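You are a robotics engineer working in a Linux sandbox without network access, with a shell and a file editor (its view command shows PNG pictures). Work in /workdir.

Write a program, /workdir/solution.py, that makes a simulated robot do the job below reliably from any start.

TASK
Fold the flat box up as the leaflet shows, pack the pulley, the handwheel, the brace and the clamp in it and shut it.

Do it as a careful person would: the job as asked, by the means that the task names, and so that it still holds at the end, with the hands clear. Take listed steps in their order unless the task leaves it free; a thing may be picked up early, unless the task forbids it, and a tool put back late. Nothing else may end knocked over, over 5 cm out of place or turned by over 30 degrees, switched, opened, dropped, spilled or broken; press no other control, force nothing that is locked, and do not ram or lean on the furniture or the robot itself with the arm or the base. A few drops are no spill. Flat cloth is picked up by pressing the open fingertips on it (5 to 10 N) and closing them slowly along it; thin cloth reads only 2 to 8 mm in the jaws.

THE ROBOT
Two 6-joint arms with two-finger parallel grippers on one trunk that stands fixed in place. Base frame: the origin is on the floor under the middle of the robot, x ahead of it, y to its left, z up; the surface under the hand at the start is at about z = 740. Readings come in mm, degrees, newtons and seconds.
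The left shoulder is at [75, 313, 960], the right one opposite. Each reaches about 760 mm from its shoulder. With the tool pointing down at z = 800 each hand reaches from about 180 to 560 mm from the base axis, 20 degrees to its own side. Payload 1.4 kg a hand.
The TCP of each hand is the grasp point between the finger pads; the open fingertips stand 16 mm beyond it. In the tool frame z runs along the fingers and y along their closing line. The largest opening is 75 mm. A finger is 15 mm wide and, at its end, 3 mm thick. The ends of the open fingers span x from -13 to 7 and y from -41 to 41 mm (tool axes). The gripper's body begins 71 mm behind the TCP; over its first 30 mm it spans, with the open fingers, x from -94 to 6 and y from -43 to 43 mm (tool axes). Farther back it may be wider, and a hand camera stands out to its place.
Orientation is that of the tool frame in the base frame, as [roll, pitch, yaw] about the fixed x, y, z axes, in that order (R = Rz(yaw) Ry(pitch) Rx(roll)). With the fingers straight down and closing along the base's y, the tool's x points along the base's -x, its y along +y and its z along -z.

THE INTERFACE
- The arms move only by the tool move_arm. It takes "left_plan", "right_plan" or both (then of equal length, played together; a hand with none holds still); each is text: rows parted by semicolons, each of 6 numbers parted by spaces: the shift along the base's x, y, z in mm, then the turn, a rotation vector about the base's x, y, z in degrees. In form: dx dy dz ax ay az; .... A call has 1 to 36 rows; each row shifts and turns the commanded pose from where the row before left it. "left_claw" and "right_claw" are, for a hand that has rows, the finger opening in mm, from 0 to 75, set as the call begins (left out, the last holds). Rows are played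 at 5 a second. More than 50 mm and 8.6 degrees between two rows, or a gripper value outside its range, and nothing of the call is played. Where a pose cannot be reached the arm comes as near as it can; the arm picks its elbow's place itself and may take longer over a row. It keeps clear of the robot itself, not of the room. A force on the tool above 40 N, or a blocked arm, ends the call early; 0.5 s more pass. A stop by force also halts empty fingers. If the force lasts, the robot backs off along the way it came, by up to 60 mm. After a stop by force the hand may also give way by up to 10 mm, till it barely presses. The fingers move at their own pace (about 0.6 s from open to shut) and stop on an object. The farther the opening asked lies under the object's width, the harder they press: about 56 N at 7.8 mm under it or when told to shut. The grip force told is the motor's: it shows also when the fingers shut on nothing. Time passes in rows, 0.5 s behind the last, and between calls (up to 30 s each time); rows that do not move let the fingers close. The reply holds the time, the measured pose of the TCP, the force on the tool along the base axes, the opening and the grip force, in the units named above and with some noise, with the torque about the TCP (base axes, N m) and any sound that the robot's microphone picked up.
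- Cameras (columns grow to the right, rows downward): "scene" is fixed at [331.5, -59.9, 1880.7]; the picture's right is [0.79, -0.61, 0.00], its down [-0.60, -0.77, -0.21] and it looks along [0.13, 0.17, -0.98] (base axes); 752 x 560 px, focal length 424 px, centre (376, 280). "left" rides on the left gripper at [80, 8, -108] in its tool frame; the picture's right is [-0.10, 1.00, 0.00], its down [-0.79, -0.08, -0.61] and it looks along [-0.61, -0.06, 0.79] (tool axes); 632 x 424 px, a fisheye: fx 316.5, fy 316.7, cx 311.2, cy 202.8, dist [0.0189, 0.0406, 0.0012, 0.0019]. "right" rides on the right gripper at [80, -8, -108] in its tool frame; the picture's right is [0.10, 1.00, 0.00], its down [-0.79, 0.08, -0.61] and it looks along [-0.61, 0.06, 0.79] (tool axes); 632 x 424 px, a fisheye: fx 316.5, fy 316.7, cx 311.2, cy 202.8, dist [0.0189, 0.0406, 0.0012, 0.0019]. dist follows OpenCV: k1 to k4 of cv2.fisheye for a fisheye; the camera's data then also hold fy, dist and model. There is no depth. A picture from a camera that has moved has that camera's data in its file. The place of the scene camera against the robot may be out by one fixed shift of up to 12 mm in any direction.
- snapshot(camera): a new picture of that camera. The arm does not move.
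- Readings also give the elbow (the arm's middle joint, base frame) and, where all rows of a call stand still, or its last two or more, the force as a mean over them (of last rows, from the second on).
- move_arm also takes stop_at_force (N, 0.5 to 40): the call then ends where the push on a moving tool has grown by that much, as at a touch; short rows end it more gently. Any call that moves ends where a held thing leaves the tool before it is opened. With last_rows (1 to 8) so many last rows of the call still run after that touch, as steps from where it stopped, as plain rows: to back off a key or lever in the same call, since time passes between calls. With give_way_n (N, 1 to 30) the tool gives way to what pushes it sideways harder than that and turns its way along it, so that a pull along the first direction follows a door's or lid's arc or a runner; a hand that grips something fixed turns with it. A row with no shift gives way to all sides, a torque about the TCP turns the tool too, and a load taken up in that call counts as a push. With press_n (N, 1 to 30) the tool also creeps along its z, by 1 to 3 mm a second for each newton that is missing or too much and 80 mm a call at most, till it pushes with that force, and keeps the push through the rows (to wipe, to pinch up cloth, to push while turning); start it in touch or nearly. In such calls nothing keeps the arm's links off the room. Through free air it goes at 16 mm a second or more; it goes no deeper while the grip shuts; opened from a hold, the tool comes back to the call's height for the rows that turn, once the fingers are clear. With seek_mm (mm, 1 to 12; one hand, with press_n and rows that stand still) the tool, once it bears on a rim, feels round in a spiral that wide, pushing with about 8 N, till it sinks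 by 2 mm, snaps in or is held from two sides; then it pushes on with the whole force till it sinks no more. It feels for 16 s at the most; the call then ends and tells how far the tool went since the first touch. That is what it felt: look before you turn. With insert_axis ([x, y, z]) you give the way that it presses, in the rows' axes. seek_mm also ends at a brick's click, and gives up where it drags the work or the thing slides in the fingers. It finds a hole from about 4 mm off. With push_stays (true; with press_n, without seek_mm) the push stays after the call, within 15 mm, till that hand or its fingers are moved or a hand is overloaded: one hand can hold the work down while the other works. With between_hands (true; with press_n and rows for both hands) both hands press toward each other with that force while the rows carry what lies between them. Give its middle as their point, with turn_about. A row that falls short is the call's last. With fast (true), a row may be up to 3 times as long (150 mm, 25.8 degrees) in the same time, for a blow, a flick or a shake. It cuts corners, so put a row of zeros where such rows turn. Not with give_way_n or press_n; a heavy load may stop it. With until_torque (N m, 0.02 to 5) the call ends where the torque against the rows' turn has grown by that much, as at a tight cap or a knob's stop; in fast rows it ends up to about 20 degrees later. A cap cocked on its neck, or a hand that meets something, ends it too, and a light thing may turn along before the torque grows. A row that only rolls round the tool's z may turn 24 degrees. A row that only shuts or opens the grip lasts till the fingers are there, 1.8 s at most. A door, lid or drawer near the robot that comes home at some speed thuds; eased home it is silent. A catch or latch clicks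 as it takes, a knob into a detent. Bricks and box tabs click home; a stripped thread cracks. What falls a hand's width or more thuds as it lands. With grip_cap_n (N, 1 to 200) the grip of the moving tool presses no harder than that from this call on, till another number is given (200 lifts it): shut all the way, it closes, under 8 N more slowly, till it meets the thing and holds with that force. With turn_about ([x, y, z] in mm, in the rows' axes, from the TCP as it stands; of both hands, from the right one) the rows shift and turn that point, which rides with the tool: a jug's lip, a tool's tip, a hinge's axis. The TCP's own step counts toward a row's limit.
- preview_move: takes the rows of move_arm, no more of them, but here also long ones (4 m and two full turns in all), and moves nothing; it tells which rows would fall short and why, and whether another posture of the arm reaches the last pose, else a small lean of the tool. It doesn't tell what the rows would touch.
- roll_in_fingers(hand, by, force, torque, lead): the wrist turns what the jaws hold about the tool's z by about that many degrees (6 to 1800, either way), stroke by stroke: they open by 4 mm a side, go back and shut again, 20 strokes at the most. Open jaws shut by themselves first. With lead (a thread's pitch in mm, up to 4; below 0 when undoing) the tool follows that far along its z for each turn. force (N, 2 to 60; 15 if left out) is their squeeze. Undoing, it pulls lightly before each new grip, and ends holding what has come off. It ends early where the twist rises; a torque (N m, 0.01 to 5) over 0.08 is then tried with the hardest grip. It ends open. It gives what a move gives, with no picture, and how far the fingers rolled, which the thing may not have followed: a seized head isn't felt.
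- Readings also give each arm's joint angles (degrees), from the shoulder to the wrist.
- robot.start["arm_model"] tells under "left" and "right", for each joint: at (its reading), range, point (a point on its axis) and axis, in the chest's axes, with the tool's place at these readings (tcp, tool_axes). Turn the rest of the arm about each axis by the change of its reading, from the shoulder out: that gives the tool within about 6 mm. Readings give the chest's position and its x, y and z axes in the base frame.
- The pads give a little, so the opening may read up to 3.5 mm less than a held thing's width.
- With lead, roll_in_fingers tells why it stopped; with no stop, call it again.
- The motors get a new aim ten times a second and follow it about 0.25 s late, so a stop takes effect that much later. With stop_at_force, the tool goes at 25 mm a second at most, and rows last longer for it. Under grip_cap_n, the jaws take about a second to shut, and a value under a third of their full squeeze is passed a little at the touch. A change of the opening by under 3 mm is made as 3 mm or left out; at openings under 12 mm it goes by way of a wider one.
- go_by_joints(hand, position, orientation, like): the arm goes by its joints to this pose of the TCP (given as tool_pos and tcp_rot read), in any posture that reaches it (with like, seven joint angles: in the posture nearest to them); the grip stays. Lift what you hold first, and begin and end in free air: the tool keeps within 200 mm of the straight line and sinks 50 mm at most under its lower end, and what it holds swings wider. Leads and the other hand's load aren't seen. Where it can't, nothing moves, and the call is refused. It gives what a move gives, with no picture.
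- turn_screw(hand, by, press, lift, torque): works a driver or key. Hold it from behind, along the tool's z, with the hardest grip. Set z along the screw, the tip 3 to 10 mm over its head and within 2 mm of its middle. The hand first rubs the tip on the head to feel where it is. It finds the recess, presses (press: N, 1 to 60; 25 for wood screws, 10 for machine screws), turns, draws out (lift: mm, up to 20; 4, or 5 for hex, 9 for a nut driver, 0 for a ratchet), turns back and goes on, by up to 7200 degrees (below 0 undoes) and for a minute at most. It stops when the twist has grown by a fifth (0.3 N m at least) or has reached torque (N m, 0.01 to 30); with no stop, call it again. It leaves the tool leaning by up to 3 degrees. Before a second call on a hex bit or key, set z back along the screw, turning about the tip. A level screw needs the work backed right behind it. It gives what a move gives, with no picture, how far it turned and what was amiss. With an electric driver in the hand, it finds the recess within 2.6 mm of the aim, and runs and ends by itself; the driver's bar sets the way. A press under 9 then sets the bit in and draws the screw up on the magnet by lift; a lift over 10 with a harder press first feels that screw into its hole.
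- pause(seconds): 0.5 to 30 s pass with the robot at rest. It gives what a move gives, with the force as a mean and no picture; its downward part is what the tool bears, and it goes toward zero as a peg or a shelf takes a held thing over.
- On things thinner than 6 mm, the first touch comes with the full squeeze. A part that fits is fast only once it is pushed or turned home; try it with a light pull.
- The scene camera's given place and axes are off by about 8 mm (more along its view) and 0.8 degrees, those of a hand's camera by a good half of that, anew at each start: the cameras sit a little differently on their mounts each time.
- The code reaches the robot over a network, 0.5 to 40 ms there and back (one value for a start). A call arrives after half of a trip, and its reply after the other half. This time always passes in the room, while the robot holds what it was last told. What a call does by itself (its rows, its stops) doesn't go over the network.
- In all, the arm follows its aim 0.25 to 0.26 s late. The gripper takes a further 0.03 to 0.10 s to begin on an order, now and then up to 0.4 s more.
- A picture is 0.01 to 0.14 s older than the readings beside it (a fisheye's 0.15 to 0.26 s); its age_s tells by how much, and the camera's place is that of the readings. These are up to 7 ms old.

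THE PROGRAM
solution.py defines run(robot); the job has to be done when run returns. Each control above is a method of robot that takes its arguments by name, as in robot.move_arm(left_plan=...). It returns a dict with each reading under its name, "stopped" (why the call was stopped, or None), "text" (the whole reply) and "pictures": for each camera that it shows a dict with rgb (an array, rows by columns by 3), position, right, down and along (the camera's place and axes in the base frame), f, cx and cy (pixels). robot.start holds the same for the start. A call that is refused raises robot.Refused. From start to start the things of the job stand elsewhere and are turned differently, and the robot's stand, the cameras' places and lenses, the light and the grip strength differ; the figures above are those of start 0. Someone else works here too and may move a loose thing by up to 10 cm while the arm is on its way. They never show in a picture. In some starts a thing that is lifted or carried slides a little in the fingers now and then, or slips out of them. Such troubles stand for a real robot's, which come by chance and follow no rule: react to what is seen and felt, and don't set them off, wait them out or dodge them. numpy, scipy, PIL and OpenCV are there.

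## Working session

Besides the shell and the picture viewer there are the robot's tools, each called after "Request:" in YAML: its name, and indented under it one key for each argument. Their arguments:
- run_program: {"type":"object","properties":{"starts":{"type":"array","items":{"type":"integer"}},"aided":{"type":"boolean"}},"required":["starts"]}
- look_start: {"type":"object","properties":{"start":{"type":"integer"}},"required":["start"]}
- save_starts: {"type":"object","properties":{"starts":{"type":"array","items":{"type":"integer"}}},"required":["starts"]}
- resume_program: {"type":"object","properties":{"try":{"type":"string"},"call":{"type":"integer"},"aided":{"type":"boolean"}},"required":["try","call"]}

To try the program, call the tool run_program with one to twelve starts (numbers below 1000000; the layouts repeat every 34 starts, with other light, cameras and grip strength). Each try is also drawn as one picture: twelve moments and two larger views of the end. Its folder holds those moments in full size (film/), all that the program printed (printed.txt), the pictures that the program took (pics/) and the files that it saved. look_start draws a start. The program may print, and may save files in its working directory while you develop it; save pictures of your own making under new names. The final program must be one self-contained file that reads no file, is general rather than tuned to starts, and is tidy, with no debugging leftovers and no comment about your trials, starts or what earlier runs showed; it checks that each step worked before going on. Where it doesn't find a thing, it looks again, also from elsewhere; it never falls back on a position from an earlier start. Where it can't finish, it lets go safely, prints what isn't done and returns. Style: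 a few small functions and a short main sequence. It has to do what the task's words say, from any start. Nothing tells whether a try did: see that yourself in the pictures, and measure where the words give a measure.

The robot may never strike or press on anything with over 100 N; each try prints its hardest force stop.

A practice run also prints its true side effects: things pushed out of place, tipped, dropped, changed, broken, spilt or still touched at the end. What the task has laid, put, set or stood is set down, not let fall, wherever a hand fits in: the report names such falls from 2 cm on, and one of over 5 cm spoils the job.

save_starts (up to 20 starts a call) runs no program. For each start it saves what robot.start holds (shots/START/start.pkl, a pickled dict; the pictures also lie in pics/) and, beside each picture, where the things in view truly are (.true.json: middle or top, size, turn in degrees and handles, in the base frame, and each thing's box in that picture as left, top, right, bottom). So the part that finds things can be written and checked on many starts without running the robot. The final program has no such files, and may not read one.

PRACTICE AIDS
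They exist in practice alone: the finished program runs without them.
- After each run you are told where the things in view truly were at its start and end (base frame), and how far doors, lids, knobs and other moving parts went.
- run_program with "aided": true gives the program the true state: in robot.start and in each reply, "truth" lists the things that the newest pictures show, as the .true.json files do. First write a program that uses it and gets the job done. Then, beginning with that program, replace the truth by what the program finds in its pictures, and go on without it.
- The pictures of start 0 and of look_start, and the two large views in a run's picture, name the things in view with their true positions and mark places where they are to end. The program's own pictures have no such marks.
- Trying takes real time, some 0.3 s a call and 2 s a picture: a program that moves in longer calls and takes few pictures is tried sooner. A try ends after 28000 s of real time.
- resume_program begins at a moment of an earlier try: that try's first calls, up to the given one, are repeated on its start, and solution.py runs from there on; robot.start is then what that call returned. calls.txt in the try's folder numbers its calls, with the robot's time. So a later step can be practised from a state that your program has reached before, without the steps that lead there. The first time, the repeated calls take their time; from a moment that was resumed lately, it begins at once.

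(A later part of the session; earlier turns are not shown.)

```bash
cd /workdir; cat src/c_vision.py src/d_hands.py
```

```text
# ---------------------------------------------------------------- pictures

MOUNT = {hand: (np.array([79.8, 7.8 * m, -107.7]),
                Rotation.from_matrix([[-0.0974 * m, 0.9952, 0], [-0.787, -0.077 * m, -0.6121],
                                      [-0.6092, -0.0596 * m, 0.7908]]).as_matrix()) for hand, m in SIDE.items()}
FINGERTIP = np.array([5.8, 1.7, 16.0])  # the corner of a fingertip that tops it in the hand camera's picture


class Picture:
    """A picture with its lens, and what in it is card (+1), bare table (-1) or neither (0)."""

    def __init__(self, name, data, white=None):
        self.name, self.data = name, data
        self.place = np.array(data['position'], float)
        self.axes = Rotation.from_matrix([data['right'], data['down'], data['along']]).as_matrix()
        rgb = data['rgb'].astype(np.float32)
        self.blue = cv2.GaussianBlur(rgb[..., 2], (0, 0), 0.6)
        log = np.log(cv2.GaussianBlur(rgb, (0, 0), 0.9) + 4)
        self.light = np.exp(log.mean(2))
        colour = np.dstack([log[..., 0] - log[..., 2], log[..., 1] - (log[..., 0] + log[..., 2]) / 2])
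        if white is None:
            bright = (self.light > np.percentile(self.light, 70)) & (np.abs(colour[..., 0] - 0.09) < 0.22)
            white = np.median(colour[bright], 0)
        self.white, self.colour = white, colour - white
        warm, green = self.colour[..., 0], self.colour[..., 1]
        card = (warm > 0.21) & (warm < 0.75) & (np.abs(green - 0.05) < 0.09) & (self.light > 22)
        self.kind = card.astype(np.float32) - ((warm <= 0.21) & (self.light > 62))
        if name != 'scene':
            self.kind[320:] = 0
            R = self.axes.T @ MOUNT[name][1]
            self.joints = ik(name, self.place - R @ MOUNT[name][0], R)[0]

    def pixels(self, v):
        """Pixels of points given in the camera's frame."""
        d = self.data
        if 'dist' not in d:
            return v[..., :2] / v[..., 2:] * d['f'] + [d['cx'] - 0.5, d['cy'] - 0.5]
        r = np.hypot(v[..., 0], v[..., 1]) + 1e-9
        a = np.minimum(np.arctan2(r, v[..., 2]), 1.55)
        a = a * (1 + sum(k * a ** (2 * i + 2) for i, k in enumerate(d['dist'])))
        return v[..., :2] * (a / r)[..., None] * [d['f'], d['fy']] + [d['cx'] - 0.5, d['cy'] - 0.5]

    def read(self, image, uv):
        return map_coordinates(image, [uv[..., 1], uv[..., 0]], order=1)

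    def drawn(self, outlines):
        """Mask of the panels, given the pixels of their rims."""
        mask = np.zeros(self.kind.shape, np.uint8)
        for uv in outlines:
            for name in PANELS:
                cv2.fillPoly(mask, [np.round(uv[OWNER == name] * 8).astype(np.int32)], 1, shift=3)
        return mask

    def card_edges(self, uv, outward, reach):
        """How far out from each point the nearest edge from card to table lies, and where one was found."""
        steps = np.arange(-reach.max() - 5, reach.max() + 5.5).round()
        kind = self.read(self.kind, uv[:, None] + outward[:, None] * steps[:, None])
        edge = (kind[:, :-7] > 0.5) & (kind[:, 2:-5] > 0.5) & (kind[:, 5:-2] < -0.5) & (kind[:, 7:] < -0.5)
        middle = steps[:-7] + 3.5
        cost = np.where(edge & (np.abs(middle) <= reach[:, None]), np.abs(middle), np.inf)
        found, rough = np.isfinite(cost.min(1)), middle[cost.argmin(1)]
        fine = rough[:, None] + np.arange(-4, 4.1, 0.5)
        blue = self.read(self.blue, uv[:, None] + outward[:, None] * fine[..., None])
        rise = blue[:, 2:] - blue[:, :-2]
        rows, k = np.arange(len(uv)), rise[:, 1:-1].argmax(1) + 1
        a, b, c = rise[rows, k - 1], rise[rows, k], rise[rows, k + 1]
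        shift = fine[rows, k + 1] + 0.25 * np.clip((a - c) / np.minimum(a - 2 * b + c, -1e-6), -2, 2)
        return shift, found & (b > 3)

    def fingertip(self, near):
        """The top of the dark finger that ends near a pixel, or None where its background is dark too."""
        u, v = np.round(near).astype(int) - [30, 28]
        patch = cv2.resize(self.data['rgb'][v:v + 68, u:u + 60].max(2).astype(np.float32), None, fx=4, fy=4)
        patch = cv2.GaussianBlur(patch, (0, 0), 2)
        level = (np.median(patch[:60]) + np.percentile(patch[-40:], 15)) / 2
        for _ in range(2):
            count, labels, stats, _ = cv2.connectedComponentsWithStats((patch < level).astype(np.uint8))
            if count < 2:
                return None
            finger = labels == 1 + stats[1:, 4].argmax()
            top, widths = finger.any(1).argmax(), finger.sum(1)
            if not (14 < top < 210 and widths[top + 16] < 46 and 52 < widths[top + 60] < 92):
                return None
            middle = np.nonzero(finger[top:top + 8])[1].mean()
            level = (patch[top - 12, int(middle)] + patch[top + 20, int(middle)]) / 2
        return np.array([u + (middle + 0.5) / 4 - 0.5, v + top / 4 - 0.5])


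# ---------------------------------------------------------------- what is known of box, cameras and arms

PLACE, ANGLES, SCENE = np.arange(3), np.arange(3, 3 + len(FOLDS)), np.arange(17, 23)
ARM = {'left': np.arange(23, 49), 'right': np.arange(49, 75)}  # joint offsets, foot and lengths, camera mount, play
PLAY = np.array([0.12, 0.1, 0.15, 0.3, 0.3, 0.4])
AGREES = 0.55  # the share of the box's outline that a picture has to bear out


class Belief:
    """One Kalman filter over the box's place and folds and the errors of cameras and arms."""

    def __init__(self):
        arm = np.r_[0.6, 0.8, 1, 2.5, 2, 2.5, 4, 3, 3, 0.25, 0.25, 1.5, 2, 1.5, 4, 4, 6, 0.4, 0.4, 0.4, PLAY]
        self.x = np.zeros(75)
        self.P = np.diag(np.r_[15, 15, 3, [0.3] * len(FOLDS), 10, 10, 12, 0.8, 0.8, 0.8, arm, arm] ** 2)
        self.joints, self.white, self.made = {}, {}, (None, None)

    @property
    def box(self):
        if not np.array_equal(self.made[0], self.x[:17]):
            self.made = self.x[:17].copy(), Box(self.x[:17])
        return self.made[1]

    def loosen(self, which, spread):
        self.P[which, which] += np.square(spread)

    def expect(self, folds, spread):
        """Take it that these folds now stand at about these angles."""
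        for name, angle in folds.items():
            i = ANGLES[FOLDS.index(name)]
            self.P[i], self.P[:, i] = 0, 0
            self.x[i], self.P[i, i] = angle, spread ** 2

    def true_pose(self, hand, q, x=None):
        e = (self.x if x is None else x)[ARM[hand]]
        return fk(hand, q + e[:6] + e[20:], e[6:14])

    def camera(self, pic, x=None):
        """Place and axes of the camera that took a picture."""
        x = self.x if x is None else x
        if pic.name == 'scene':
            return pic.place + x[SCENE[:3]], turned(x[SCENE[3:]]) @ pic.axes
        p, R = self.true_pose(pic.name, pic.joints, x)
        e, (place, axes) = x[ARM[pic.name][14:20]], MOUNT[pic.name]
        return p + R @ (place + e[:3]), turned(e[3:]) @ axes @ R.T

    def project(self, pic, points):
        place, axes = self.camera(pic)
        return pic.pixels((points - place) @ axes.T)

    def picture(self, name, data):
        pic = Picture(name, data, self.white.get(name))
        self.white[name] = pic.white
        if name != 'scene':
            keep = np.exp(-np.abs(pic.joints - self.joints.get(name, pic.joints)).max() / 25) * 0.95
            play, self.joints[name] = ARM[name][20:], pic.joints
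            self.x[play] *= keep
            self.P[play] *= keep
            self.P[:, play] *= keep
            self.loosen(play, PLAY * np.sqrt(1 - keep ** 2))
        return pic

    def outline(self, pic, x):
        """The box's outline in a picture: pixels, outward normals, and how each point moves with the state."""
        box, (place, axes) = Box(x[:17]), self.camera(pic, x)
        points, ways, normals = box.rims()

        def seen(p):
            return pic.pixels((p - place) @ axes.T)
        faces = seen(points + 1.5 * normals), seen(points - 1.5 * normals)
        mask = pic.drawn(faces).astype(np.float32)
        along = seen(points + 0.5 * ways) - seen(points - 0.5 * ways)
        across = along[:, ::-1] * [1, -1] / (np.linalg.norm(along, axis=1)[:, None] + 1e-9)
        index, outward = np.tile(np.arange(len(points)), 2), np.r_[across, -across]
        upper = (((faces[0] - faces[1])[index] * outward).sum(1) > 0)[:, None]
        uv = np.where(upper, faces[0][index], faces[1][index])
        free = sum(pic.read(mask, uv + k * outward) for k in (2, 4, 7)) < 0.3
        size = (632, 318) if pic.name != 'scene' else pic.kind.shape[::-1]
        free &= (uv > 6).all(1) & (uv < np.subtract(size, 6)).all(1)
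        index, outward, uv = index[free], outward[free], uv[free]
        points = points[index] + np.where(upper[free], 1.5, -1.5) * normals[index]
        slope = np.stack([((seen(points + 0.1 * e) - uv) * outward).sum(1) * 10 for e in np.eye(3)], 1)
        H = np.zeros((len(uv), len(x)))
        H[:, :2] = slope[:, :2]
        H[:, 2] = np.radians((np.cross(Z, points - box.centre) * slope).sum(1))
        for i, name in zip(ANGLES, FOLDS):
            point, axis = box.hinges[name]
            H[:, i] = np.radians((np.cross(axis, points - point) * slope).sum(1)) * MOVES_WITH[name][index]
        for i in SCENE if pic.name == 'scene' else ARM[pic.name]:
            place2, axes2 = self.camera(pic, x + 0.01 * np.eye(len(x))[i])
            H[:, i] = (((points - place2) @ axes2.T @ axes + place - points) * slope).sum(1) * 100
        return uv, outward, H

    def fit(self, pic):
        """Take in a picture's outline of the box if it agrees; gives the share of the outline that does."""
        x, known = self.x, np.linalg.inv(self.P)
        for shrink in (1, 1, 0.6, 0.35, 0.2, 0.1, 0.05, 0, 0):
            uv, outward, H = self.outline(pic, x)
            if len(uv) < 12:
                return 0.0
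            reach = np.clip(3 * shrink * np.sqrt(np.einsum('ij,jk,ik->i', H, self.P, H, optimize=True)), 3.5, 70)
            shift, found = pic.card_edges(uv, outward, reach)
            if found.sum() < 12:
                return 0.0
            A, r, scale = H[found], shift[found], np.maximum(reach[found] / 6, 0.6)
            step = np.zeros(len(x))
            for k in range(4):
                weight = 1 / (1 + ((r - A @ step) / (scale * (3 if k == 0 else 1))) ** 2) / (2.5 * scale) ** 2
                information = known + (A.T * weight) @ A
                step = np.linalg.solve(information, A.T @ (weight * r) - known @ (x - self.x))
            x = x + step
        inside, outside = (pic.read(pic.kind, uv + k * outward) for k in (-3, 4))
        good = (np.abs(r - A @ step) < 1.5).sum()
        share = good / max(((inside != 0) & (outside != 0)).sum(), good, 22)
        if share > AGREES:
            self.x, self.P = x, np.linalg.inv(information)
        return share

    def fit_fingertips(self, pic, width):
        """Take in where a hand's camera sees its own fingertips; gives how many it saw."""
        mount, count = ARM[pic.name][14:20], 0
        for finger in (1, -1):
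            def seen(e):
                tip = (FINGERTIP + width / 2 * Y) * [1, finger, 1]
                return pic.pixels(turned(e[3:]) @ MOUNT[pic.name][1] @ (tip - MOUNT[pic.name][0] - e[:3]))
            e = self.x[mount]
            found = pic.fingertip(seen(e))
            if found is not None:
                H = np.zeros((2, len(self.x)))
                H[:, mount] = np.array([seen(e + 0.01 * k) - seen(e) for k in np.eye(6)]).T * 100
                S, miss = H @ self.P @ H.T + np.eye(2), found - seen(e)
                if miss @ np.linalg.solve(S, miss) < 20:
                    gain = self.P @ H.T @ np.linalg.inv(S)
                    self.x, self.P, count = self.x + gain @ miss, self.P - gain @ H @ self.P, count + 1
        return count

    def from_above(self, pic, image, height=3.0):
        """A picture's layer laid out on the table: 4 mm cells, rows along x from 0, columns along y from -800."""
        xs, ys = np.meshgrid(np.arange(0, 1000, 4.0), np.arange(-800, 600, 4.0), indexing='ij')
        uv = self.project(pic, np.dstack([xs, ys, np.full_like(xs, TABLE + height)])).astype(np.float32)
        return cv2.remap(image, uv[..., 0], uv[..., 1], cv2.INTER_LINEAR)

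    def search(self, pics, turns):
        """Set the box's place to where, among these turns, its shape covers the most card in the pictures."""
        kind = np.clip(sum(self.from_above(pic, pic.kind) for pic in pics), -1, 1)
        kind, best = np.pad(kind, 90), (-np.inf,)
        for yaw in turns:
            box = Box(np.r_[self.x[:2], yaw, self.x[ANGLES]])
            points, eye = box.rims()[0], self.camera(pics[0])[0]
            points = eye + (points - eye) * (eye[2] - TABLE - 3) / (eye[2] - points[:, 2:])
            shape = np.zeros((181, 181), np.uint8)
            for name in PANELS:
                cv2.fillPoly(shape, [np.round((points - box.centre)[OWNER == name][:, 1::-1] / 4 + 90).astype(np.int32)], 1)
            pattern = 2 * shape.astype(np.float32) - cv2.dilate(shape, np.ones((9, 9), np.uint8))
            _, score, _, (j, i) = cv2.minMaxLoc(cv2.matchTemplate(kind, pattern, cv2.TM_CCORR))
            best = max(best, (score / shape.sum(), 4 * i, 4 * j - 800, yaw))
        self.P[PLACE], self.P[:, PLACE] = 0, 0
        self.x[PLACE] = best[1:]
        self.loosen(PLACE, [20, 20, 3])
        return best[0]

    def search_fold(self, pic, name, angles):
        """Set a fold to the angle, of these, at which the box's shape agrees best with a picture."""
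        def score(angle):
            x = self.x[:17].copy()
            x[ANGLES[FOLDS.index(name)]] = angle
            points, _, normals = Box(x).rims()
            mask = pic.drawn([self.project(pic, points + k * normals) for k in (1.5, -1.5)])
            return pic.kind[mask > 0].sum() - 0.5 * abs(angle - self.box.fold[name])
        self.expect({name: max(angles, key=score)}, 6)



# ---------------------------------------------------------------- moving and looking

class Touch(NamedTuple):
    """A fingertip's place, the tool's axes and its push, in the box frame."""
    point: tuple
    R: np.ndarray
    force: tuple = (0, 0, 0)
    finger: float = 0.0  # where that tip is on the closing line
    spill: float = 0.0  # how far from it, along that line, the push acts

    def by(self, shift):
        return self._replace(point=np.add(self.point, shift))

    def pushing(self, *force):
        return self._replace(force=force)


class Plane:
    """Touches in an upright plane through a point of the box frame; the fingers close along its way."""

    def __init__(self, origin, way, flip, lean):
        self.origin, self.way = np.array([*origin, 0.0]), np.array([*way, 0.0])
        self.R = rot(self.way, lean) @ upright(np.degrees(np.arctan2(way[1], way[0])) - 90 * flip)
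        self.flip = flip

    def __call__(self, x, z, pitch, finger=0.0, force=(0, 0), spill=0.0):
        """x, finger and the force's first part count along the way; at a positive pitch the tips point that way."""
        return Touch(self.origin + x * self.way + (z - 0.5) * Z, rot(np.cross(self.way, Z), pitch) @ self.R,
                     force[0] * self.way + force[1] * Z, self.flip * finger, self.flip * spill)

    def tip(self, job, hand, finger):
        place = job.tip(hand, self.flip * finger) - self.origin
        return place @ self.way, place[2]


GIVE = 0.11  # mm per N that the fingers yield unseen by the motors
SLACK = np.array([0.25, 0.3, 0.35, 0.35, 0.35, 0.4])  # how far friction keeps each joint behind its aim


class Job:
    """The robot, the pose last asked of each hand, and what is believed of the box."""

    def __init__(self, robot):
        self.robot, self.now, self.belief = robot, dict(robot.start), Belief()
        self.aim = {hand: self.reading(hand) for hand in SIDE}
        self.parts, self.places, self.edge, self.room, self.clicks = {}, {}, None, None, 0

    @property
    def box(self):
        return self.belief.box

    def reading(self, hand):
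        return (np.array(self.now[hand + '_tool_pos'], float),
                Rotation.from_euler('xyz', self.now[hand + '_tcp_rot'], degrees=True).as_matrix())

    def width(self, hand):
        return self.now[hand + '_gripper_width']

    def grip(self, hand):
        return self.now[hand + '_grip_force']

    def push(self, hand):
        return -self.box.R.T @ self.now[hand + '_contact_force']

    def tip(self, hand, finger=0.0):
        """Where a fingertip is, in the box frame."""
        p, R = self.belief.true_pose(hand, ik(hand, *self.reading(hand))[0])
        return self.box.R.T @ (p + R @ [0, finger, 16] - self.box.centre)

    def command(self, hand, touch):
        """The pose to ask for so that the soft arm ends at a touch."""
        box, finger = self.box, np.array([0, touch.finger, 16])
        force, R = box.R @ touch.force, box.R @ touch.R
        p = box(*touch.point) + GIVE * force - R @ finger
        ask = p, R
        for _ in range(2):
            got = self.belief.true_pose(hand, ik(hand, *ask)[0])
            ask = ask[0] + p - got[0], R @ got[1].T @ ask[1]
        if not force.any():
            return ask
        q = ik(hand, *ask)[0]
        bent = fk(hand, q + np.degrees(jacobian(hand, q, finger + touch.spill * Y).T @ force / JOINT_STIFFNESS))
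        return bent[0] + ask[0] - fk(hand, q)[0], bent[1]

    def margin(self, hand, touches):
        return min(ik(hand, *self.command(hand, touch))[1] for touch in touches)

    def choose(self, hand, options, touches, enough=6):
        """The first of the options whose touches are well within reach, or else the nearest to that."""
        best = (-np.inf, None)
        for option in options:
            best = max(best, (self.margin(hand, touches(*option)), option), key=lambda pair: pair[0])
            if best[0] >= enough:
                break
        trace_choice(self, hand, best)  # dev
        return best[1]

    def play(self, ways, step, turn, hold, **settings):
        """Takes the hands through poses; tells whether they got to the end."""
        rows, leads_to = {hand: [] for hand in ways}, []
        for k in range(max(map(len, ways.values()))):
            legs = {}
            for hand, way in ways.items():
                (p0, R0), (p, R) = self.aim[hand], way[min(k, len(way) - 1)]
                legs[hand], self.aim[hand] = np.r_[p - p0, rotvec(R @ R0.T)], (p, R)
            n = 1 + int(max(max(np.linalg.norm(d[:3]) / step, np.linalg.norm(d[3:]) / turn) for d in legs.values()))
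            leads_to += [k] * n
            for hand, leg in legs.items():
                rows[hand] += [' '.join(f'{v:.3f}' for v in leg / n)] * n
        leads_to += leads_to[-1:] * hold
        for i in range(0, len(leads_to), 36):
            plans = {h + '_plan': '; '.join((rows[h] + ['0 0 0 0 0 0'] * hold)[i:i + 36]) for h in ways}
            self.now.update(self.robot.move_arm(**plans, **settings))
            self.clicks += self.now['text'].count('click')
            trace_move(self, ways)  # dev
            stopped, wanted = self.now['stopped'], dict(self.aim)
            if stopped or 'out of reach' in self.now['text']:
                self.aim.update({h: self.reading(h) for h in (SIDE if stopped else ways)})
                slipped = re.search(r'row (\d+).*left the tool', stopped or '')
                if not slipped:
                    return False
                k = leads_to[min(i + int(slipped[1]), len(leads_to)) - 1]
                return self.play({h: ways.get(h, [])[k:] or [wanted[h]] for h in SIDE}, step, turn, hold, **settings)
        return True

    def move(self, hand, touches, claw=None, cap=200, step=10, turn=8, hold=0, other=None):
        """Takes a hand through touches, and with it the other hand through its own."""
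        ways = {hand: [self.command(hand, touch) for touch in touches]}
        if other:
            ways[OTHER[hand]] = [self.command(OTHER[hand], touch) for touch in other]
        grip = {} if claw is None else {hand + '_claw': float(np.clip(claw, 0, 75)), 'grip_cap_n': cap}
        done = self.play(ways, step, turn, hold, **grip)
        need(not self.now['stopped'], f'the {hand} hand has met something')
        return done

    def feel(self, hand, touch):
        """Sets the fingertips down lightly; tells how much higher than a touch they find what is there."""
        for z in (5, 2, -1, -4):
            self.move(hand, [touch.by((z + 3) * Z), touch.by(z * Z).pushing(0, 0, -6)], step=8)
            if self.push(hand)[2] < -8:
                break
        return (self.tip(hand, touch.finger) - 0.06 * self.push(hand) - touch.point)[2]

    def wait(self, seconds):
        self.now.update(self.robot.pause(seconds=seconds))

    def fly(self, hand, pose, claw=None, height=120):
        """Takes a hand up, by its joints across, and down to a pose in free air."""
        def rise(p, R):
            lift = max(TABLE + height - p[2], 0)
            return [np.clip(ik(hand, p + k * lift * Z, R)[0], LOW + 3, HIGH - 3) for k in ((0.5, 1) if lift else (0,))]
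        grip = {} if claw is None else {hand + '_claw': claw, 'grip_cap_n': 200}
        if hand == 'right':
            height = max(height, self.box.rims()[0][:, 2].max() - TABLE + 60)
        for _ in range(2):
            up, down = rise(*self.aim[hand]), rise(*pose)[::-1]
            across = np.linspace(up[-1], down[0], int(np.abs(down[0] - up[-1]).max() / 7) + 2)[1:-1]
            if self.play({hand: [fk(hand, q) for q in (*up, *across, *down)] + [pose]}, 48, 8.4, 1, **grip):
                q = ik(hand, *self.reading(hand))[0]
                self.aim[hand] = fk(hand, q + np.clip(ik(hand, *pose)[0] - q, -SLACK, SLACK))
                return
            need(not self.now['stopped'], f'the {hand} hand has met something')
            if np.linalg.norm(self.aim[hand][0] - pose[0]) < 20:
                return
        raise Failed(f'the {hand} hand does not get through')

    def hover(self, hand, touch, claw=None, height=120):
        self.fly(hand, self.command(hand, touch), claw, height)

    def home(self, hand, height=120):
        place = np.array([250, 500.0 * SIDE[hand], 940])
        if np.linalg.norm(self.aim[hand][0] - place) > 30:
            self.fly(hand, (place, upright(30 * SIDE[hand])), height=height)

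    def picture(self, camera):
        return self.belief.picture(camera, self.robot.snapshot(camera=camera)['pictures'][camera])

    def look(self, hand, folds=None):
        """Brings the belief up to date from a hand's picture; folds: the angles that some folds may have come to."""
        pic, belief = self.picture(hand), self.belief
        for spread in (0.5, 6, None):
            if spread:
                belief.loosen(PLACE, [spread, spread, spread / 4])
            else:
                belief.search([pic], self.box.yaw + np.arange(-30, 31, 2))
            for _ in range(2 if folds else 1):
                for name, angles in (folds or {}).items():
                    belief.search_fold(pic, name, angles)
                share = belief.fit(pic)
            if share > AGREES:
                break
        trace_look(self, '%s %.2f/%s' % (hand, share, spread))  # dev
        need(share > AGREES, 'the box is not as expected')
        return pic

    def approach(self, hand, touch, claw, height=120):
        """Brings a hand to a touch in free air and makes sure from there where the box is."""
        for _ in range(3):
            self.hover(hand, touch, claw, height)
            before = self.box(*touch.point)
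            self.look(hand)
            shift = np.linalg.norm(self.box(*touch.point) - before)
            need(shift < 35, 'the box has been moved')
            if shift < 12:
                return

    def spot(self, place):
        """A place on the table in the box frame."""
        return self.box.R.T @ ([*place, TABLE] - self.box.centre)

    def heading(self, hand, spot):
        """The direction from an arm's foot to a spot, in the box frame."""
        x, y = spot - self.spot((60, 300 * SIDE[hand]))[:2]
        return np.degrees(np.arctan2(y, x))

    def view(self, hand, target, ways, height=130, lean=0):
        """A touch from which the hand's camera looks at a spot of the box frame, along one of these directions."""
        outward = rot(Z, self.heading(hand, target)) @ X

        def poses(tilt, way):
            point = [*target, height] - 90 * rot(Z, way) @ X - 2 * tilt * outward
            return [Touch(point, rot(np.cross(outward, Z), tilt) @ rot(outward, lean) @ upright(way))]
        return poses(*self.choose(hand, product((0, 10, -10, 20, 35, 50), ways), poses, 9))[0]
```

```bash
cd /workdir; cat src/e_table.py src/f_survey.py src/g_crease.py
```

```text
# ---------------------------------------------------------------- what lies on the table

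PARTS = {'pulley': (1.27, 0.0), 'handwheel': (-0.86, 0.41), 'brace': (-0.58, -0.46), 'clamp': (1.23, 0.40)}
PART_TOP, TRAY_SIZE = 22.0, 170.0


def cells(points):
    """Columns and rows of base-frame points in a view from above."""
    return np.round((np.asarray(points)[..., 1::-1] + [800, 0]) / 4).astype(np.int32)


def coloured_like(pic, part):
    """Which pixels of a picture have a part's colour, strong or pale."""
    colour = np.array(PARTS[part]) * [1, 2]
    seen = pic.colour * [1, 2]
    strength = seen @ colour / (colour @ colour)
    off = np.linalg.norm(seen - strength[..., None] * colour, axis=2)
    return ((strength > 0.5) & (off < 0.1 + 0.25 * strength) & (pic.light > 18)).astype(np.float32)


def spots_of(belief, pic, part):
    """Middles of the patches in a picture that have a part's colour and size."""
    mask = (belief.from_above(pic, coloured_like(pic, part), PART_TOP - 4) > 0.4).astype(np.uint8)
    mask = cv2.morphologyEx(mask, cv2.MORPH_CLOSE, np.ones((4, 4), np.uint8), anchor=(1, 1))
    _, _, stats, middles = cv2.connectedComponentsWithStats(mask)
    return [np.array([4 * v, 4 * u - 800]) for (u, v), (_, _, w, h, area) in zip(middles, stats)
            if area > 15 and 6 < max(w, h) < 21]


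def parts_in(belief, pic):
    """The places of the four parts if a picture shows them together, else None."""
    groups = np.array(list(product(*(spots_of(belief, pic, part) for part in PARTS))))
    if len(groups):
        spread = np.linalg.norm(groups - groups.mean(1, keepdims=True), axis=2).max(1)
        if spread.min() < 130:
            return dict(zip(PARTS, groups[spread.argmin()]))
    return None


def front_edge(belief, pic):
    """The x at which the bright table top begins."""
    light = belief.from_above(pic, np.where(pic.kind > 0, 0, pic.light), 0)[:, 75:275]
    with np.errstate(all='ignore'):
        rise = np.where((light[6:] > 62) & (light[:-6] > 5), np.log(light[6:] / light[:-6]), np.nan)[:85]
    steep = np.array([(row > 0.2).sum() / max(np.isfinite(row).sum(), 40) for row in rise])
    return 4.0 * np.nonzero(steep > 0.8 * min(steep.max(), 0.7))[0].max() + 4


def clutter_in(belief, pics, parts):
    """Cells of the table that coloured things or the parts' tray take up."""
    clutter = 0
    for pic in pics:
        warm, green = pic.colour[..., 0], pic.colour[..., 1]
        odd = ((warm > 0.85) | (warm < -0.4) | (np.abs(green) > 0.25)) & (pic.light > 20)
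        clutter = clutter + (belief.from_above(pic, odd.astype(np.float32), 10) > 0.6)
    clutter = cv2.morphologyEx((clutter > 0).astype(np.uint8), cv2.MORPH_OPEN, np.ones((3, 3), np.uint8))
    middle, _, turn = cv2.minAreaRect(cells(list(parts.values())))
    corners = cv2.boxPoints((middle, (TRAY_SIZE / 4, TRAY_SIZE / 4), turn))
    return cv2.fillPoly(clutter, [corners.round().astype(np.int32)], 1)


# ---------------------------------------------------------------- finding things and sliding the blank

MIDDLE = np.array([0, 70.0, 0])  # of the flat blank


def find_box(job):
    """Finds the box anew with the scene camera, and failing that with the right hand's."""
    for place in (None, (300, -150), (300, -350), (300, 50)):
        if place:
            job.fly('right', (np.array([*place, 950.0]), upright(0)), 75)
        pic = job.picture('right' if place else 'scene')
        job.belief.search([pic], range(0, 360, 3))
        if job.belief.fit(pic) > AGREES:
            return pic
    raise Failed('the box is not to be seen')


def calibrate(job, hand, target):
    """Shows a hand's camera the box from several sides, which tells the errors of arm and camera."""
    pics = []
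    for turn, lean in ((0, 0), (-65, -18), (65, 18)):
        way = job.heading(hand, target)
        job.hover(hand, job.view(hand, target, (way + turn, way + turn / 2), 150, lean), 75)
        pics.append(job.picture(hand))
        job.belief.fit_fingertips(pics[-1], job.width(hand))
        need(job.belief.fit(pics[-1]) > AGREES, 'the box is not as expected')
        trace_look(job, hand)  # dev
    return pics


def find_parts(job):
    """Finds the four parts with the scene camera, and where they are hidden from it with the left hand's."""
    for place in (None, (300, 250), (300, 50), (420, 150)):
        if place:
            job.fly('left', (np.array([*place, 950.0]), upright(0)), 75)
        parts = parts_in(job.belief, job.picture('left' if place else 'scene'))
        if parts:
            return parts
    raise Failed('the parts are not to be seen')


def survey(job):
    job.home('right')
    job.home('left')
    pics = [find_box(job)]
    job.edge = front_edge(job.belief, pics[0])
    pics += calibrate(job, 'right', MIDDLE[:2])
    job.home('right')
    job.parts = find_parts(job)
    clutter = clutter_in(job.belief, pics, job.parts)
    job.room = 4 * (cv2.distanceTransform(1 - clutter, cv2.DIST_L2, 5) - cv2.distanceTransform(clutter, cv2.DIST_L2, 5))
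    trace(job, 'edge', job.edge, 'parts', np.mean(list(job.parts.values()), 0))  # dev
    cv2.imwrite('map.png', np.maximum(job.belief.from_above(pics[0], pics[0].data['rgb'])[..., ::-1], 255 * clutter[..., None] * np.uint8([1, 0, 0]))[::-1, ::-1])  # dev


def calibrate_left(job):
    job.home('right')
    calibrate(job, 'left', (0, -80))


def footprint(job, extra=()):
    """Points of the box that lie low, and extra ones, in the box frame."""
    points = (job.box.rims()[0][::3] - job.box.centre) @ job.box.R
    return np.array([*points[points[:, 2] < 25, :2], *extra])


def crowding(job, poses, points):
    """For poses (x, y, yaw) of the box, how far these points of it come into what else lies on the table."""
    spots = (poses[..., :1] + 1j * poses[..., 1:2]) + np.exp(1j * np.radians(poses[..., 2:])) * (points @ [1, 1j])
    room = map_coordinates(job.room, [spots.real / 4, (spots.imag + 800) / 4], order=1, mode='nearest')
    return (np.maximum(12 - room, 0) ** 2).sum(-1)


def free_place(job, x, y, inset, extra=()):
    """The free pose, lid to the right, that is nearest to a wanted place and so far inside the table's edge."""
    least_x = job.edge + inset
    x = max(x, least_x)
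    poses = np.array(list(product(np.arange(max(x - 80, least_x), x + 41, 5), y + np.arange(-240, 121, 8), [180])))
    cost = 5 * crowding(job, poses, footprint(job, extra)) + (poses[:, 0] - x) ** 2 + (poses[:, 1] - y) ** 2 / 4
    return poses[cost.argmin()]


def spun(pose, pivot, angle):
    """A pose of the box after a turn about a point of it."""
    return pose + [*((rot(Z, pose[2]) - rot(Z, pose[2] + angle)) @ pivot)[:2], angle]


def plan_turn(job, goal, turn):
    """The shift to make before a turn of the blank, and the pair of corners to turn it by."""
    here, points = job.belief.x[PLACE], footprint(job)

    def cost(option):
        shift, corners = option
        start, pivot = here + [*shift, 0], np.array([*np.mean(corners, 0), 0])
        poses = np.array([*np.linspace(here, start, 5)[1:], *(spun(start, pivot, k * turn) for k in (0.25, 0.5, 0.75, 1))])
        rest = np.array([*(goal - poses[-1])[:2], 0])
        if abs(wrap(goal[2] - poses[-1, 2])) < 10:
            poses = np.r_[poses, np.linspace(poses[-1], poses[-1] + rest, 5)]
        spot = start[:2] + (rot(Z, start[2]) @ pivot)[:2]
        middle = poses[:, 0] - MIDDLE[1] * np.sin(np.radians(poses[:, 2]))
        unfit = np.maximum([job.edge + 40 - spot[0], 270 - spot[0], job.edge + 55 - middle[3:].min(),
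                            np.hypot(spot[0] - 60, spot[1] + 300) - 500], 0).sum()
        return crowding(job, poses, points).mean() + 200 * unfit + np.abs(shift).sum() + 150 * any(shift) + np.abs(rest).sum() / 2
    pairs = [((138 * end, 86 * half), (88 * end, 132 * half)) for end, half in product((1, -1), (1, -1))
             if job.box.fold['near side' if end > 0 else 'far side'] < 4]
    need(pairs, 'no flat corner to turn the blank by')
    return min(product(product(range(-180, 121, 30), range(-200, 201, 40)), pairs), key=cost)


def press_and_carry(job, holds, shift, turn, force):
    """Presses the card down with both fingertips, at the best of some holds, and shifts or turns it with them."""
    def way(spot, along, flip, lean):
        touch = Plane(spot, along, flip, lean)(0, 3, 0)
        return [Touch(touch.point + k * shift, rot(Z, k * turn) @ touch.R) for k in np.linspace(0, 1, 5)]
    options = [(*hold, flip, lean) for lean, hold, flip in product((0, 15, -15, 28, -28), holds, (1, -1))]
    way = way(*job.choose('right', options, lambda *option: [touch.by(30 * Z) for touch in way(*option)[::2]], 12))
    job.approach('right', way[0].by(35 * Z), 66)
    level = job.feel('right', way[0])
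    way = [touch.by(level * Z) for touch in way]
    job.move('right', [way[0].pushing(0, 0, -force)], step=8)
    pull = 0.8 * force * shift / max(np.linalg.norm(shift), 1)
    job.move('right', [touch.pushing(*(pull - force * Z)) for touch in way], step=14, turn=5)
    job.move('right', [way[-1].pushing(0, 0, -force), way[-1], way[-1].by(60 * Z)], step=15)
    job.belief.x[PLACE] = spun(job.belief.x[PLACE], way[0].point, turn) + job.box.R @ shift
    job.belief.loosen(PLACE, [8, 8, 4])
    job.hover('right', job.view('right', (0, 40), range(0, 360, 45)))
    job.look('right')


def drag(job, shift):
    shift = job.box.R.T @ [*shift, 0]
    across = np.cross(Z, shift) / np.linalg.norm(shift)
    press_and_carry(job, [((0, 35), (rot(Z, angle) @ across)[:2]) for angle in (0, 30, -30, 60, -60)], shift, 0, 9)


def slide(job, goal):
    """Slides the blank on the table to a pose: turned by two corners of its panels, shifted by its middle."""
    for _ in range(12):
        miss = goal - job.belief.x[PLACE]
        turn = np.clip(1.1 * wrap(miss[2]), -65, 65)
        trace(job, 'slide', job.belief.x[PLACE], goal)  # dev
        if abs(turn) > 6:
            shift, (first, second) = plan_turn(job, goal, turn)
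            if any(shift):
                drag(job, shift)
            along = np.subtract(second, first)
            press_and_carry(job, [(np.mean((first, second), 0), along / np.linalg.norm(along))], np.zeros(3), turn, 15)
        elif abs(miss[0]) > 12 or abs(miss[1]) > 20:
            drag(job, miss[:2])
        else:
            return
    raise Failed('the blank does not slide into place')


# ---------------------------------------------------------------- folding up the flat panels

# name: where the right hand takes the hinge, the panel's length, where the left may hold the blank,
# how often the edge is prised up, how far the panel is bent, and the least angle that it has to keep
CREASES = {
    'far side': ((-96.5, 45), 48.2, (40, -60), 2, 138, 76),
    'near side': ((96.5, 45), 48.2, (-35, -60), 2, 138, 76),
    'far wing': ((-93.5, 205), 38.3, (30, 70), 3, 155, 87),
    'near wing': ((93.5, 205), 38.3, (0, 70), 3, 155, 87),
    'flap': ((0, 290), 39.2, (0, 40), 2, 98, 44),
}


def pin(job, x, y, force, width=75):
    """Presses the card down with both left fingertips, as near to a spot as they reach; gives the touch."""
    def pressed(nearer, heading):
        R = rot(Z, heading) @ rot(X, 43) @ upright(90)
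        return [Touch((x, y - nearer, 3.5), R, (0, -force / 7, -force)), Touch((x, y - nearer, 45) - 20 * R[:, 2], R)]
    touch, above = pressed(*job.choose('left', product(range(0, 121, 20), (0, 12, 24)), pressed))
    job.approach('left', above, width)
    job.move('left', [touch.pushing(0, 0, 0), touch])
    need(job.push('left')[2] < -0.4 * force, 'the hand does not hold the card down')
    return touch


def unpin(job, touch):
    job.move('left', [touch.pushing(0, 0, 0), Touch(touch.point - 40 * touch.R[:, 2] + 50 * Z, touch.R)], step=15)
    job.home('left')


def bite(job, at, length, steepest):
    """Prises the edge of a flat panel up with one finger while the other holds the card down; tells whether it did."""
    def pinned(pitch, width):
        return at(inner, level, pitch, -width / 2, (-7, -18))

    def let_go():
        job.move('right', [at(inner, 3, 0, -33, (0, -6)), at(inner, 3, 0, -37.5), at(inner + 2, 22, -4, -37.5)], 75, step=8)
    gap, pitch, level = 3.5, -4, 3
    for _ in range(4):
        outer, inner = length + gap, length + gap - 75
        job.move('right', [at(outer, 15, pitch, 37.5), at(outer, 4, pitch, 37.5), at(outer, 0, pitch, 37.5, (0, -2))]
                 + [at(inner, 3, pitch, -37.5, (0, -force), 15.5) for force in (9, 16)], step=6)
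        before = at.tip(job, 'right', 37.5)[0]
        job.move('right', [at(inner, 3, pitch, -width / 2, (-1, -16), width / 2 - 26) for width in np.linspace(75, 68, 9)],
                 55, cap=10)
        if job.grip('right') > 4:
            break
        stuck = before - at.tip(job, 'right', job.width('right') / 2)[0] < 8
        pitch, gap = (pitch + 1.2, gap - 1) if stuck else (pitch - 1, gap + 2)
        let_go()
    else:
        return False
    inner, held = at.tip(job, 'right', -job.width('right') / 2)[0] + 1, 0
    for goal, squeeze in ((4, 7), (10, 10), (14, 6), (20, 9))[:4 if steepest > 14 else 3]:
        width = job.width('right')
        job.move('right', [pinned(pitch + (goal - pitch) * k, width - k) for k in (0.25, 0.5, 0.75, 1)], width - squeeze, cap=15)
        pitch, level = goal, level - np.clip((21 + job.push('right')[2]) / 5, -2, 2)
        held += job.grip('right') > 3
    let_go()
    return held >= 2


def on_panel(at, length, angle, outward, push):
    """The touch of the outer finger on the back of a panel that stands at this angle."""
    c, s = np.cos(np.radians(angle)), np.sin(np.radians(angle))
    pitch = np.interp(angle, [45, 90, 120], [-outward, -min(outward, 5), 0])
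    force = push * np.interp(angle, [120, 170], [-1, -0.2]), push * np.interp(angle, [105, 170], [0, -1])
    if angle < 90:
        deep = min(np.interp(angle, [45, 90], [11, 0.31 * length]), length * s - 1)
        return at(length * c + 1.5 + deep * np.tan(np.radians(pitch)), 1.5 + length * s - deep, pitch, 30, force)
    return at(0.69 * length * c + 1.5 * s, 1.5 + 0.69 * length * s - 1.5 * c, pitch, 30, force)


def felt_angle(job, at, length):
    """The angle of the panel that the outer finger pushes."""
    x, z = at.tip(job, 'right', job.width('right') / 2)
    if x > 0:
        return np.degrees(np.arccos(min((x - 1.5) / length, 1)))
    return np.degrees(np.arctan2(z - 1.5, x) - 3 / np.hypot(x, z))


def push_over(job, at, length, outward, angle, top):
    """Pushes a panel whose edge is off the table up and over to the top angle; gives the angle that it will keep."""
    push = 8
    beside = on_panel(at, length, angle, outward, 0)
    job.move('right', [at(length + 10, 20, -outward, 30), beside.by(7 * at.way), beside], 60, step=8)
    job.move('right', [on_panel(at, length, angle, outward, push)], step=5)
    for _ in range(12):
        goal = min(angle + 28, top)
        angles = np.linspace(angle, goal, 4)[1:]
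        job.move('right', [on_panel(at, length, a, outward, push) for a in angles], step=4, turn=4, hold=1)
        angle = felt_angle(job, at, length)
        trace(job, 'push', round(goal), round(push, 1), 'felt', round(angle), 'g', job.grip('right'), job.robot.changes(), job.robot.place())  # dev
        if angle > top - 4 or job.grip('right') < 0.5:
            break
        push = np.clip(push + np.clip((goal - angle) / 9, -1.2, 2), 4.5, 14)
    held = job.grip('right') > 0.5
    if held:
        job.wait(10)
    back = [on_panel(at, length, a, outward, 0) for a in np.linspace(angle, 0.5 * angle, 5)]
    job.move('right', back + [back[-1].by(60 * Z)], step=12)
    return 0.64 * (angle - 10) if held else 12


def measure_fold(job, name, hinge, way):
    """Looks at a panel from inside the box, which shows steep angles, and if it is low from above its hinge."""
    along = np.degrees(np.arctan2(way[1], way[0])) + np.array([90, -90])
    job.belief.loosen(PLACE, [3, 3, 2])
    for inside, claw in ((115, 0), (10, 75)):
        job.hover('right', job.view('right', hinge - inside * way, along), claw)
        job.look('right', {name: range(0, 125, 5)})
        if job.box.fold[name] > 65:
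            return


def crease(job, name):
    """Folds a flat panel so far over that it springs back to the angle wanted."""
    hinge, length, spot, bites, top, least = CREASES[name]
    way = np.array(PANELS[name][2])

    def reach(outward, steepest, lean, flip):
        at = Plane(hinge, way, flip, lean)
        return [at(length - 71, 3, steepest, -30, (-7, -18)), at(length, 25, -outward, 30, (-8, 0)), at(-25, 15, 0, 30)]
    leans = (0, 10, -10, 20, -20) if way[1] else -way[0] * np.array([18, 10, 0, -10])
    outward, steepest, lean, flip = job.choose('right', product((12, 8, 4, 0), (20, 14), leans, (1, -1)), reach, 4)
    at = Plane(hinge, way, flip, lean)
    for _ in range(4):
        angle = job.box.fold[name]
        if angle >= least:
            return
        job.home('right')
        held = pin(job, *spot, 22)
        job.approach('right', at(length + 10, 25 + angle / 2, -8, 37.5), 75)
        at.origin[2] += job.feel('right', at(length + 10, 1.2, -8, 37.5))
        trace(job, 'level', at.origin[2].round(1))  # dev
        job.move('right', [at(length + 10, 15, -8, 37.5)])
        if angle > 28 or sum(bite(job, at, length, steepest) for _ in range(bites)) >= 2:
            job.belief.expect({name: push_over(job, at, length, outward, max(angle, 12), top)}, 8)
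        unpin(job, held)
        measure_fold(job, name, hinge, way)
        trace(job, name, round(job.box.fold[name]), 'truly', job.robot.folds().get(name))  # dev
    need(job.box.fold[name] >= least - 6, f'the {name} does not stay up')
```

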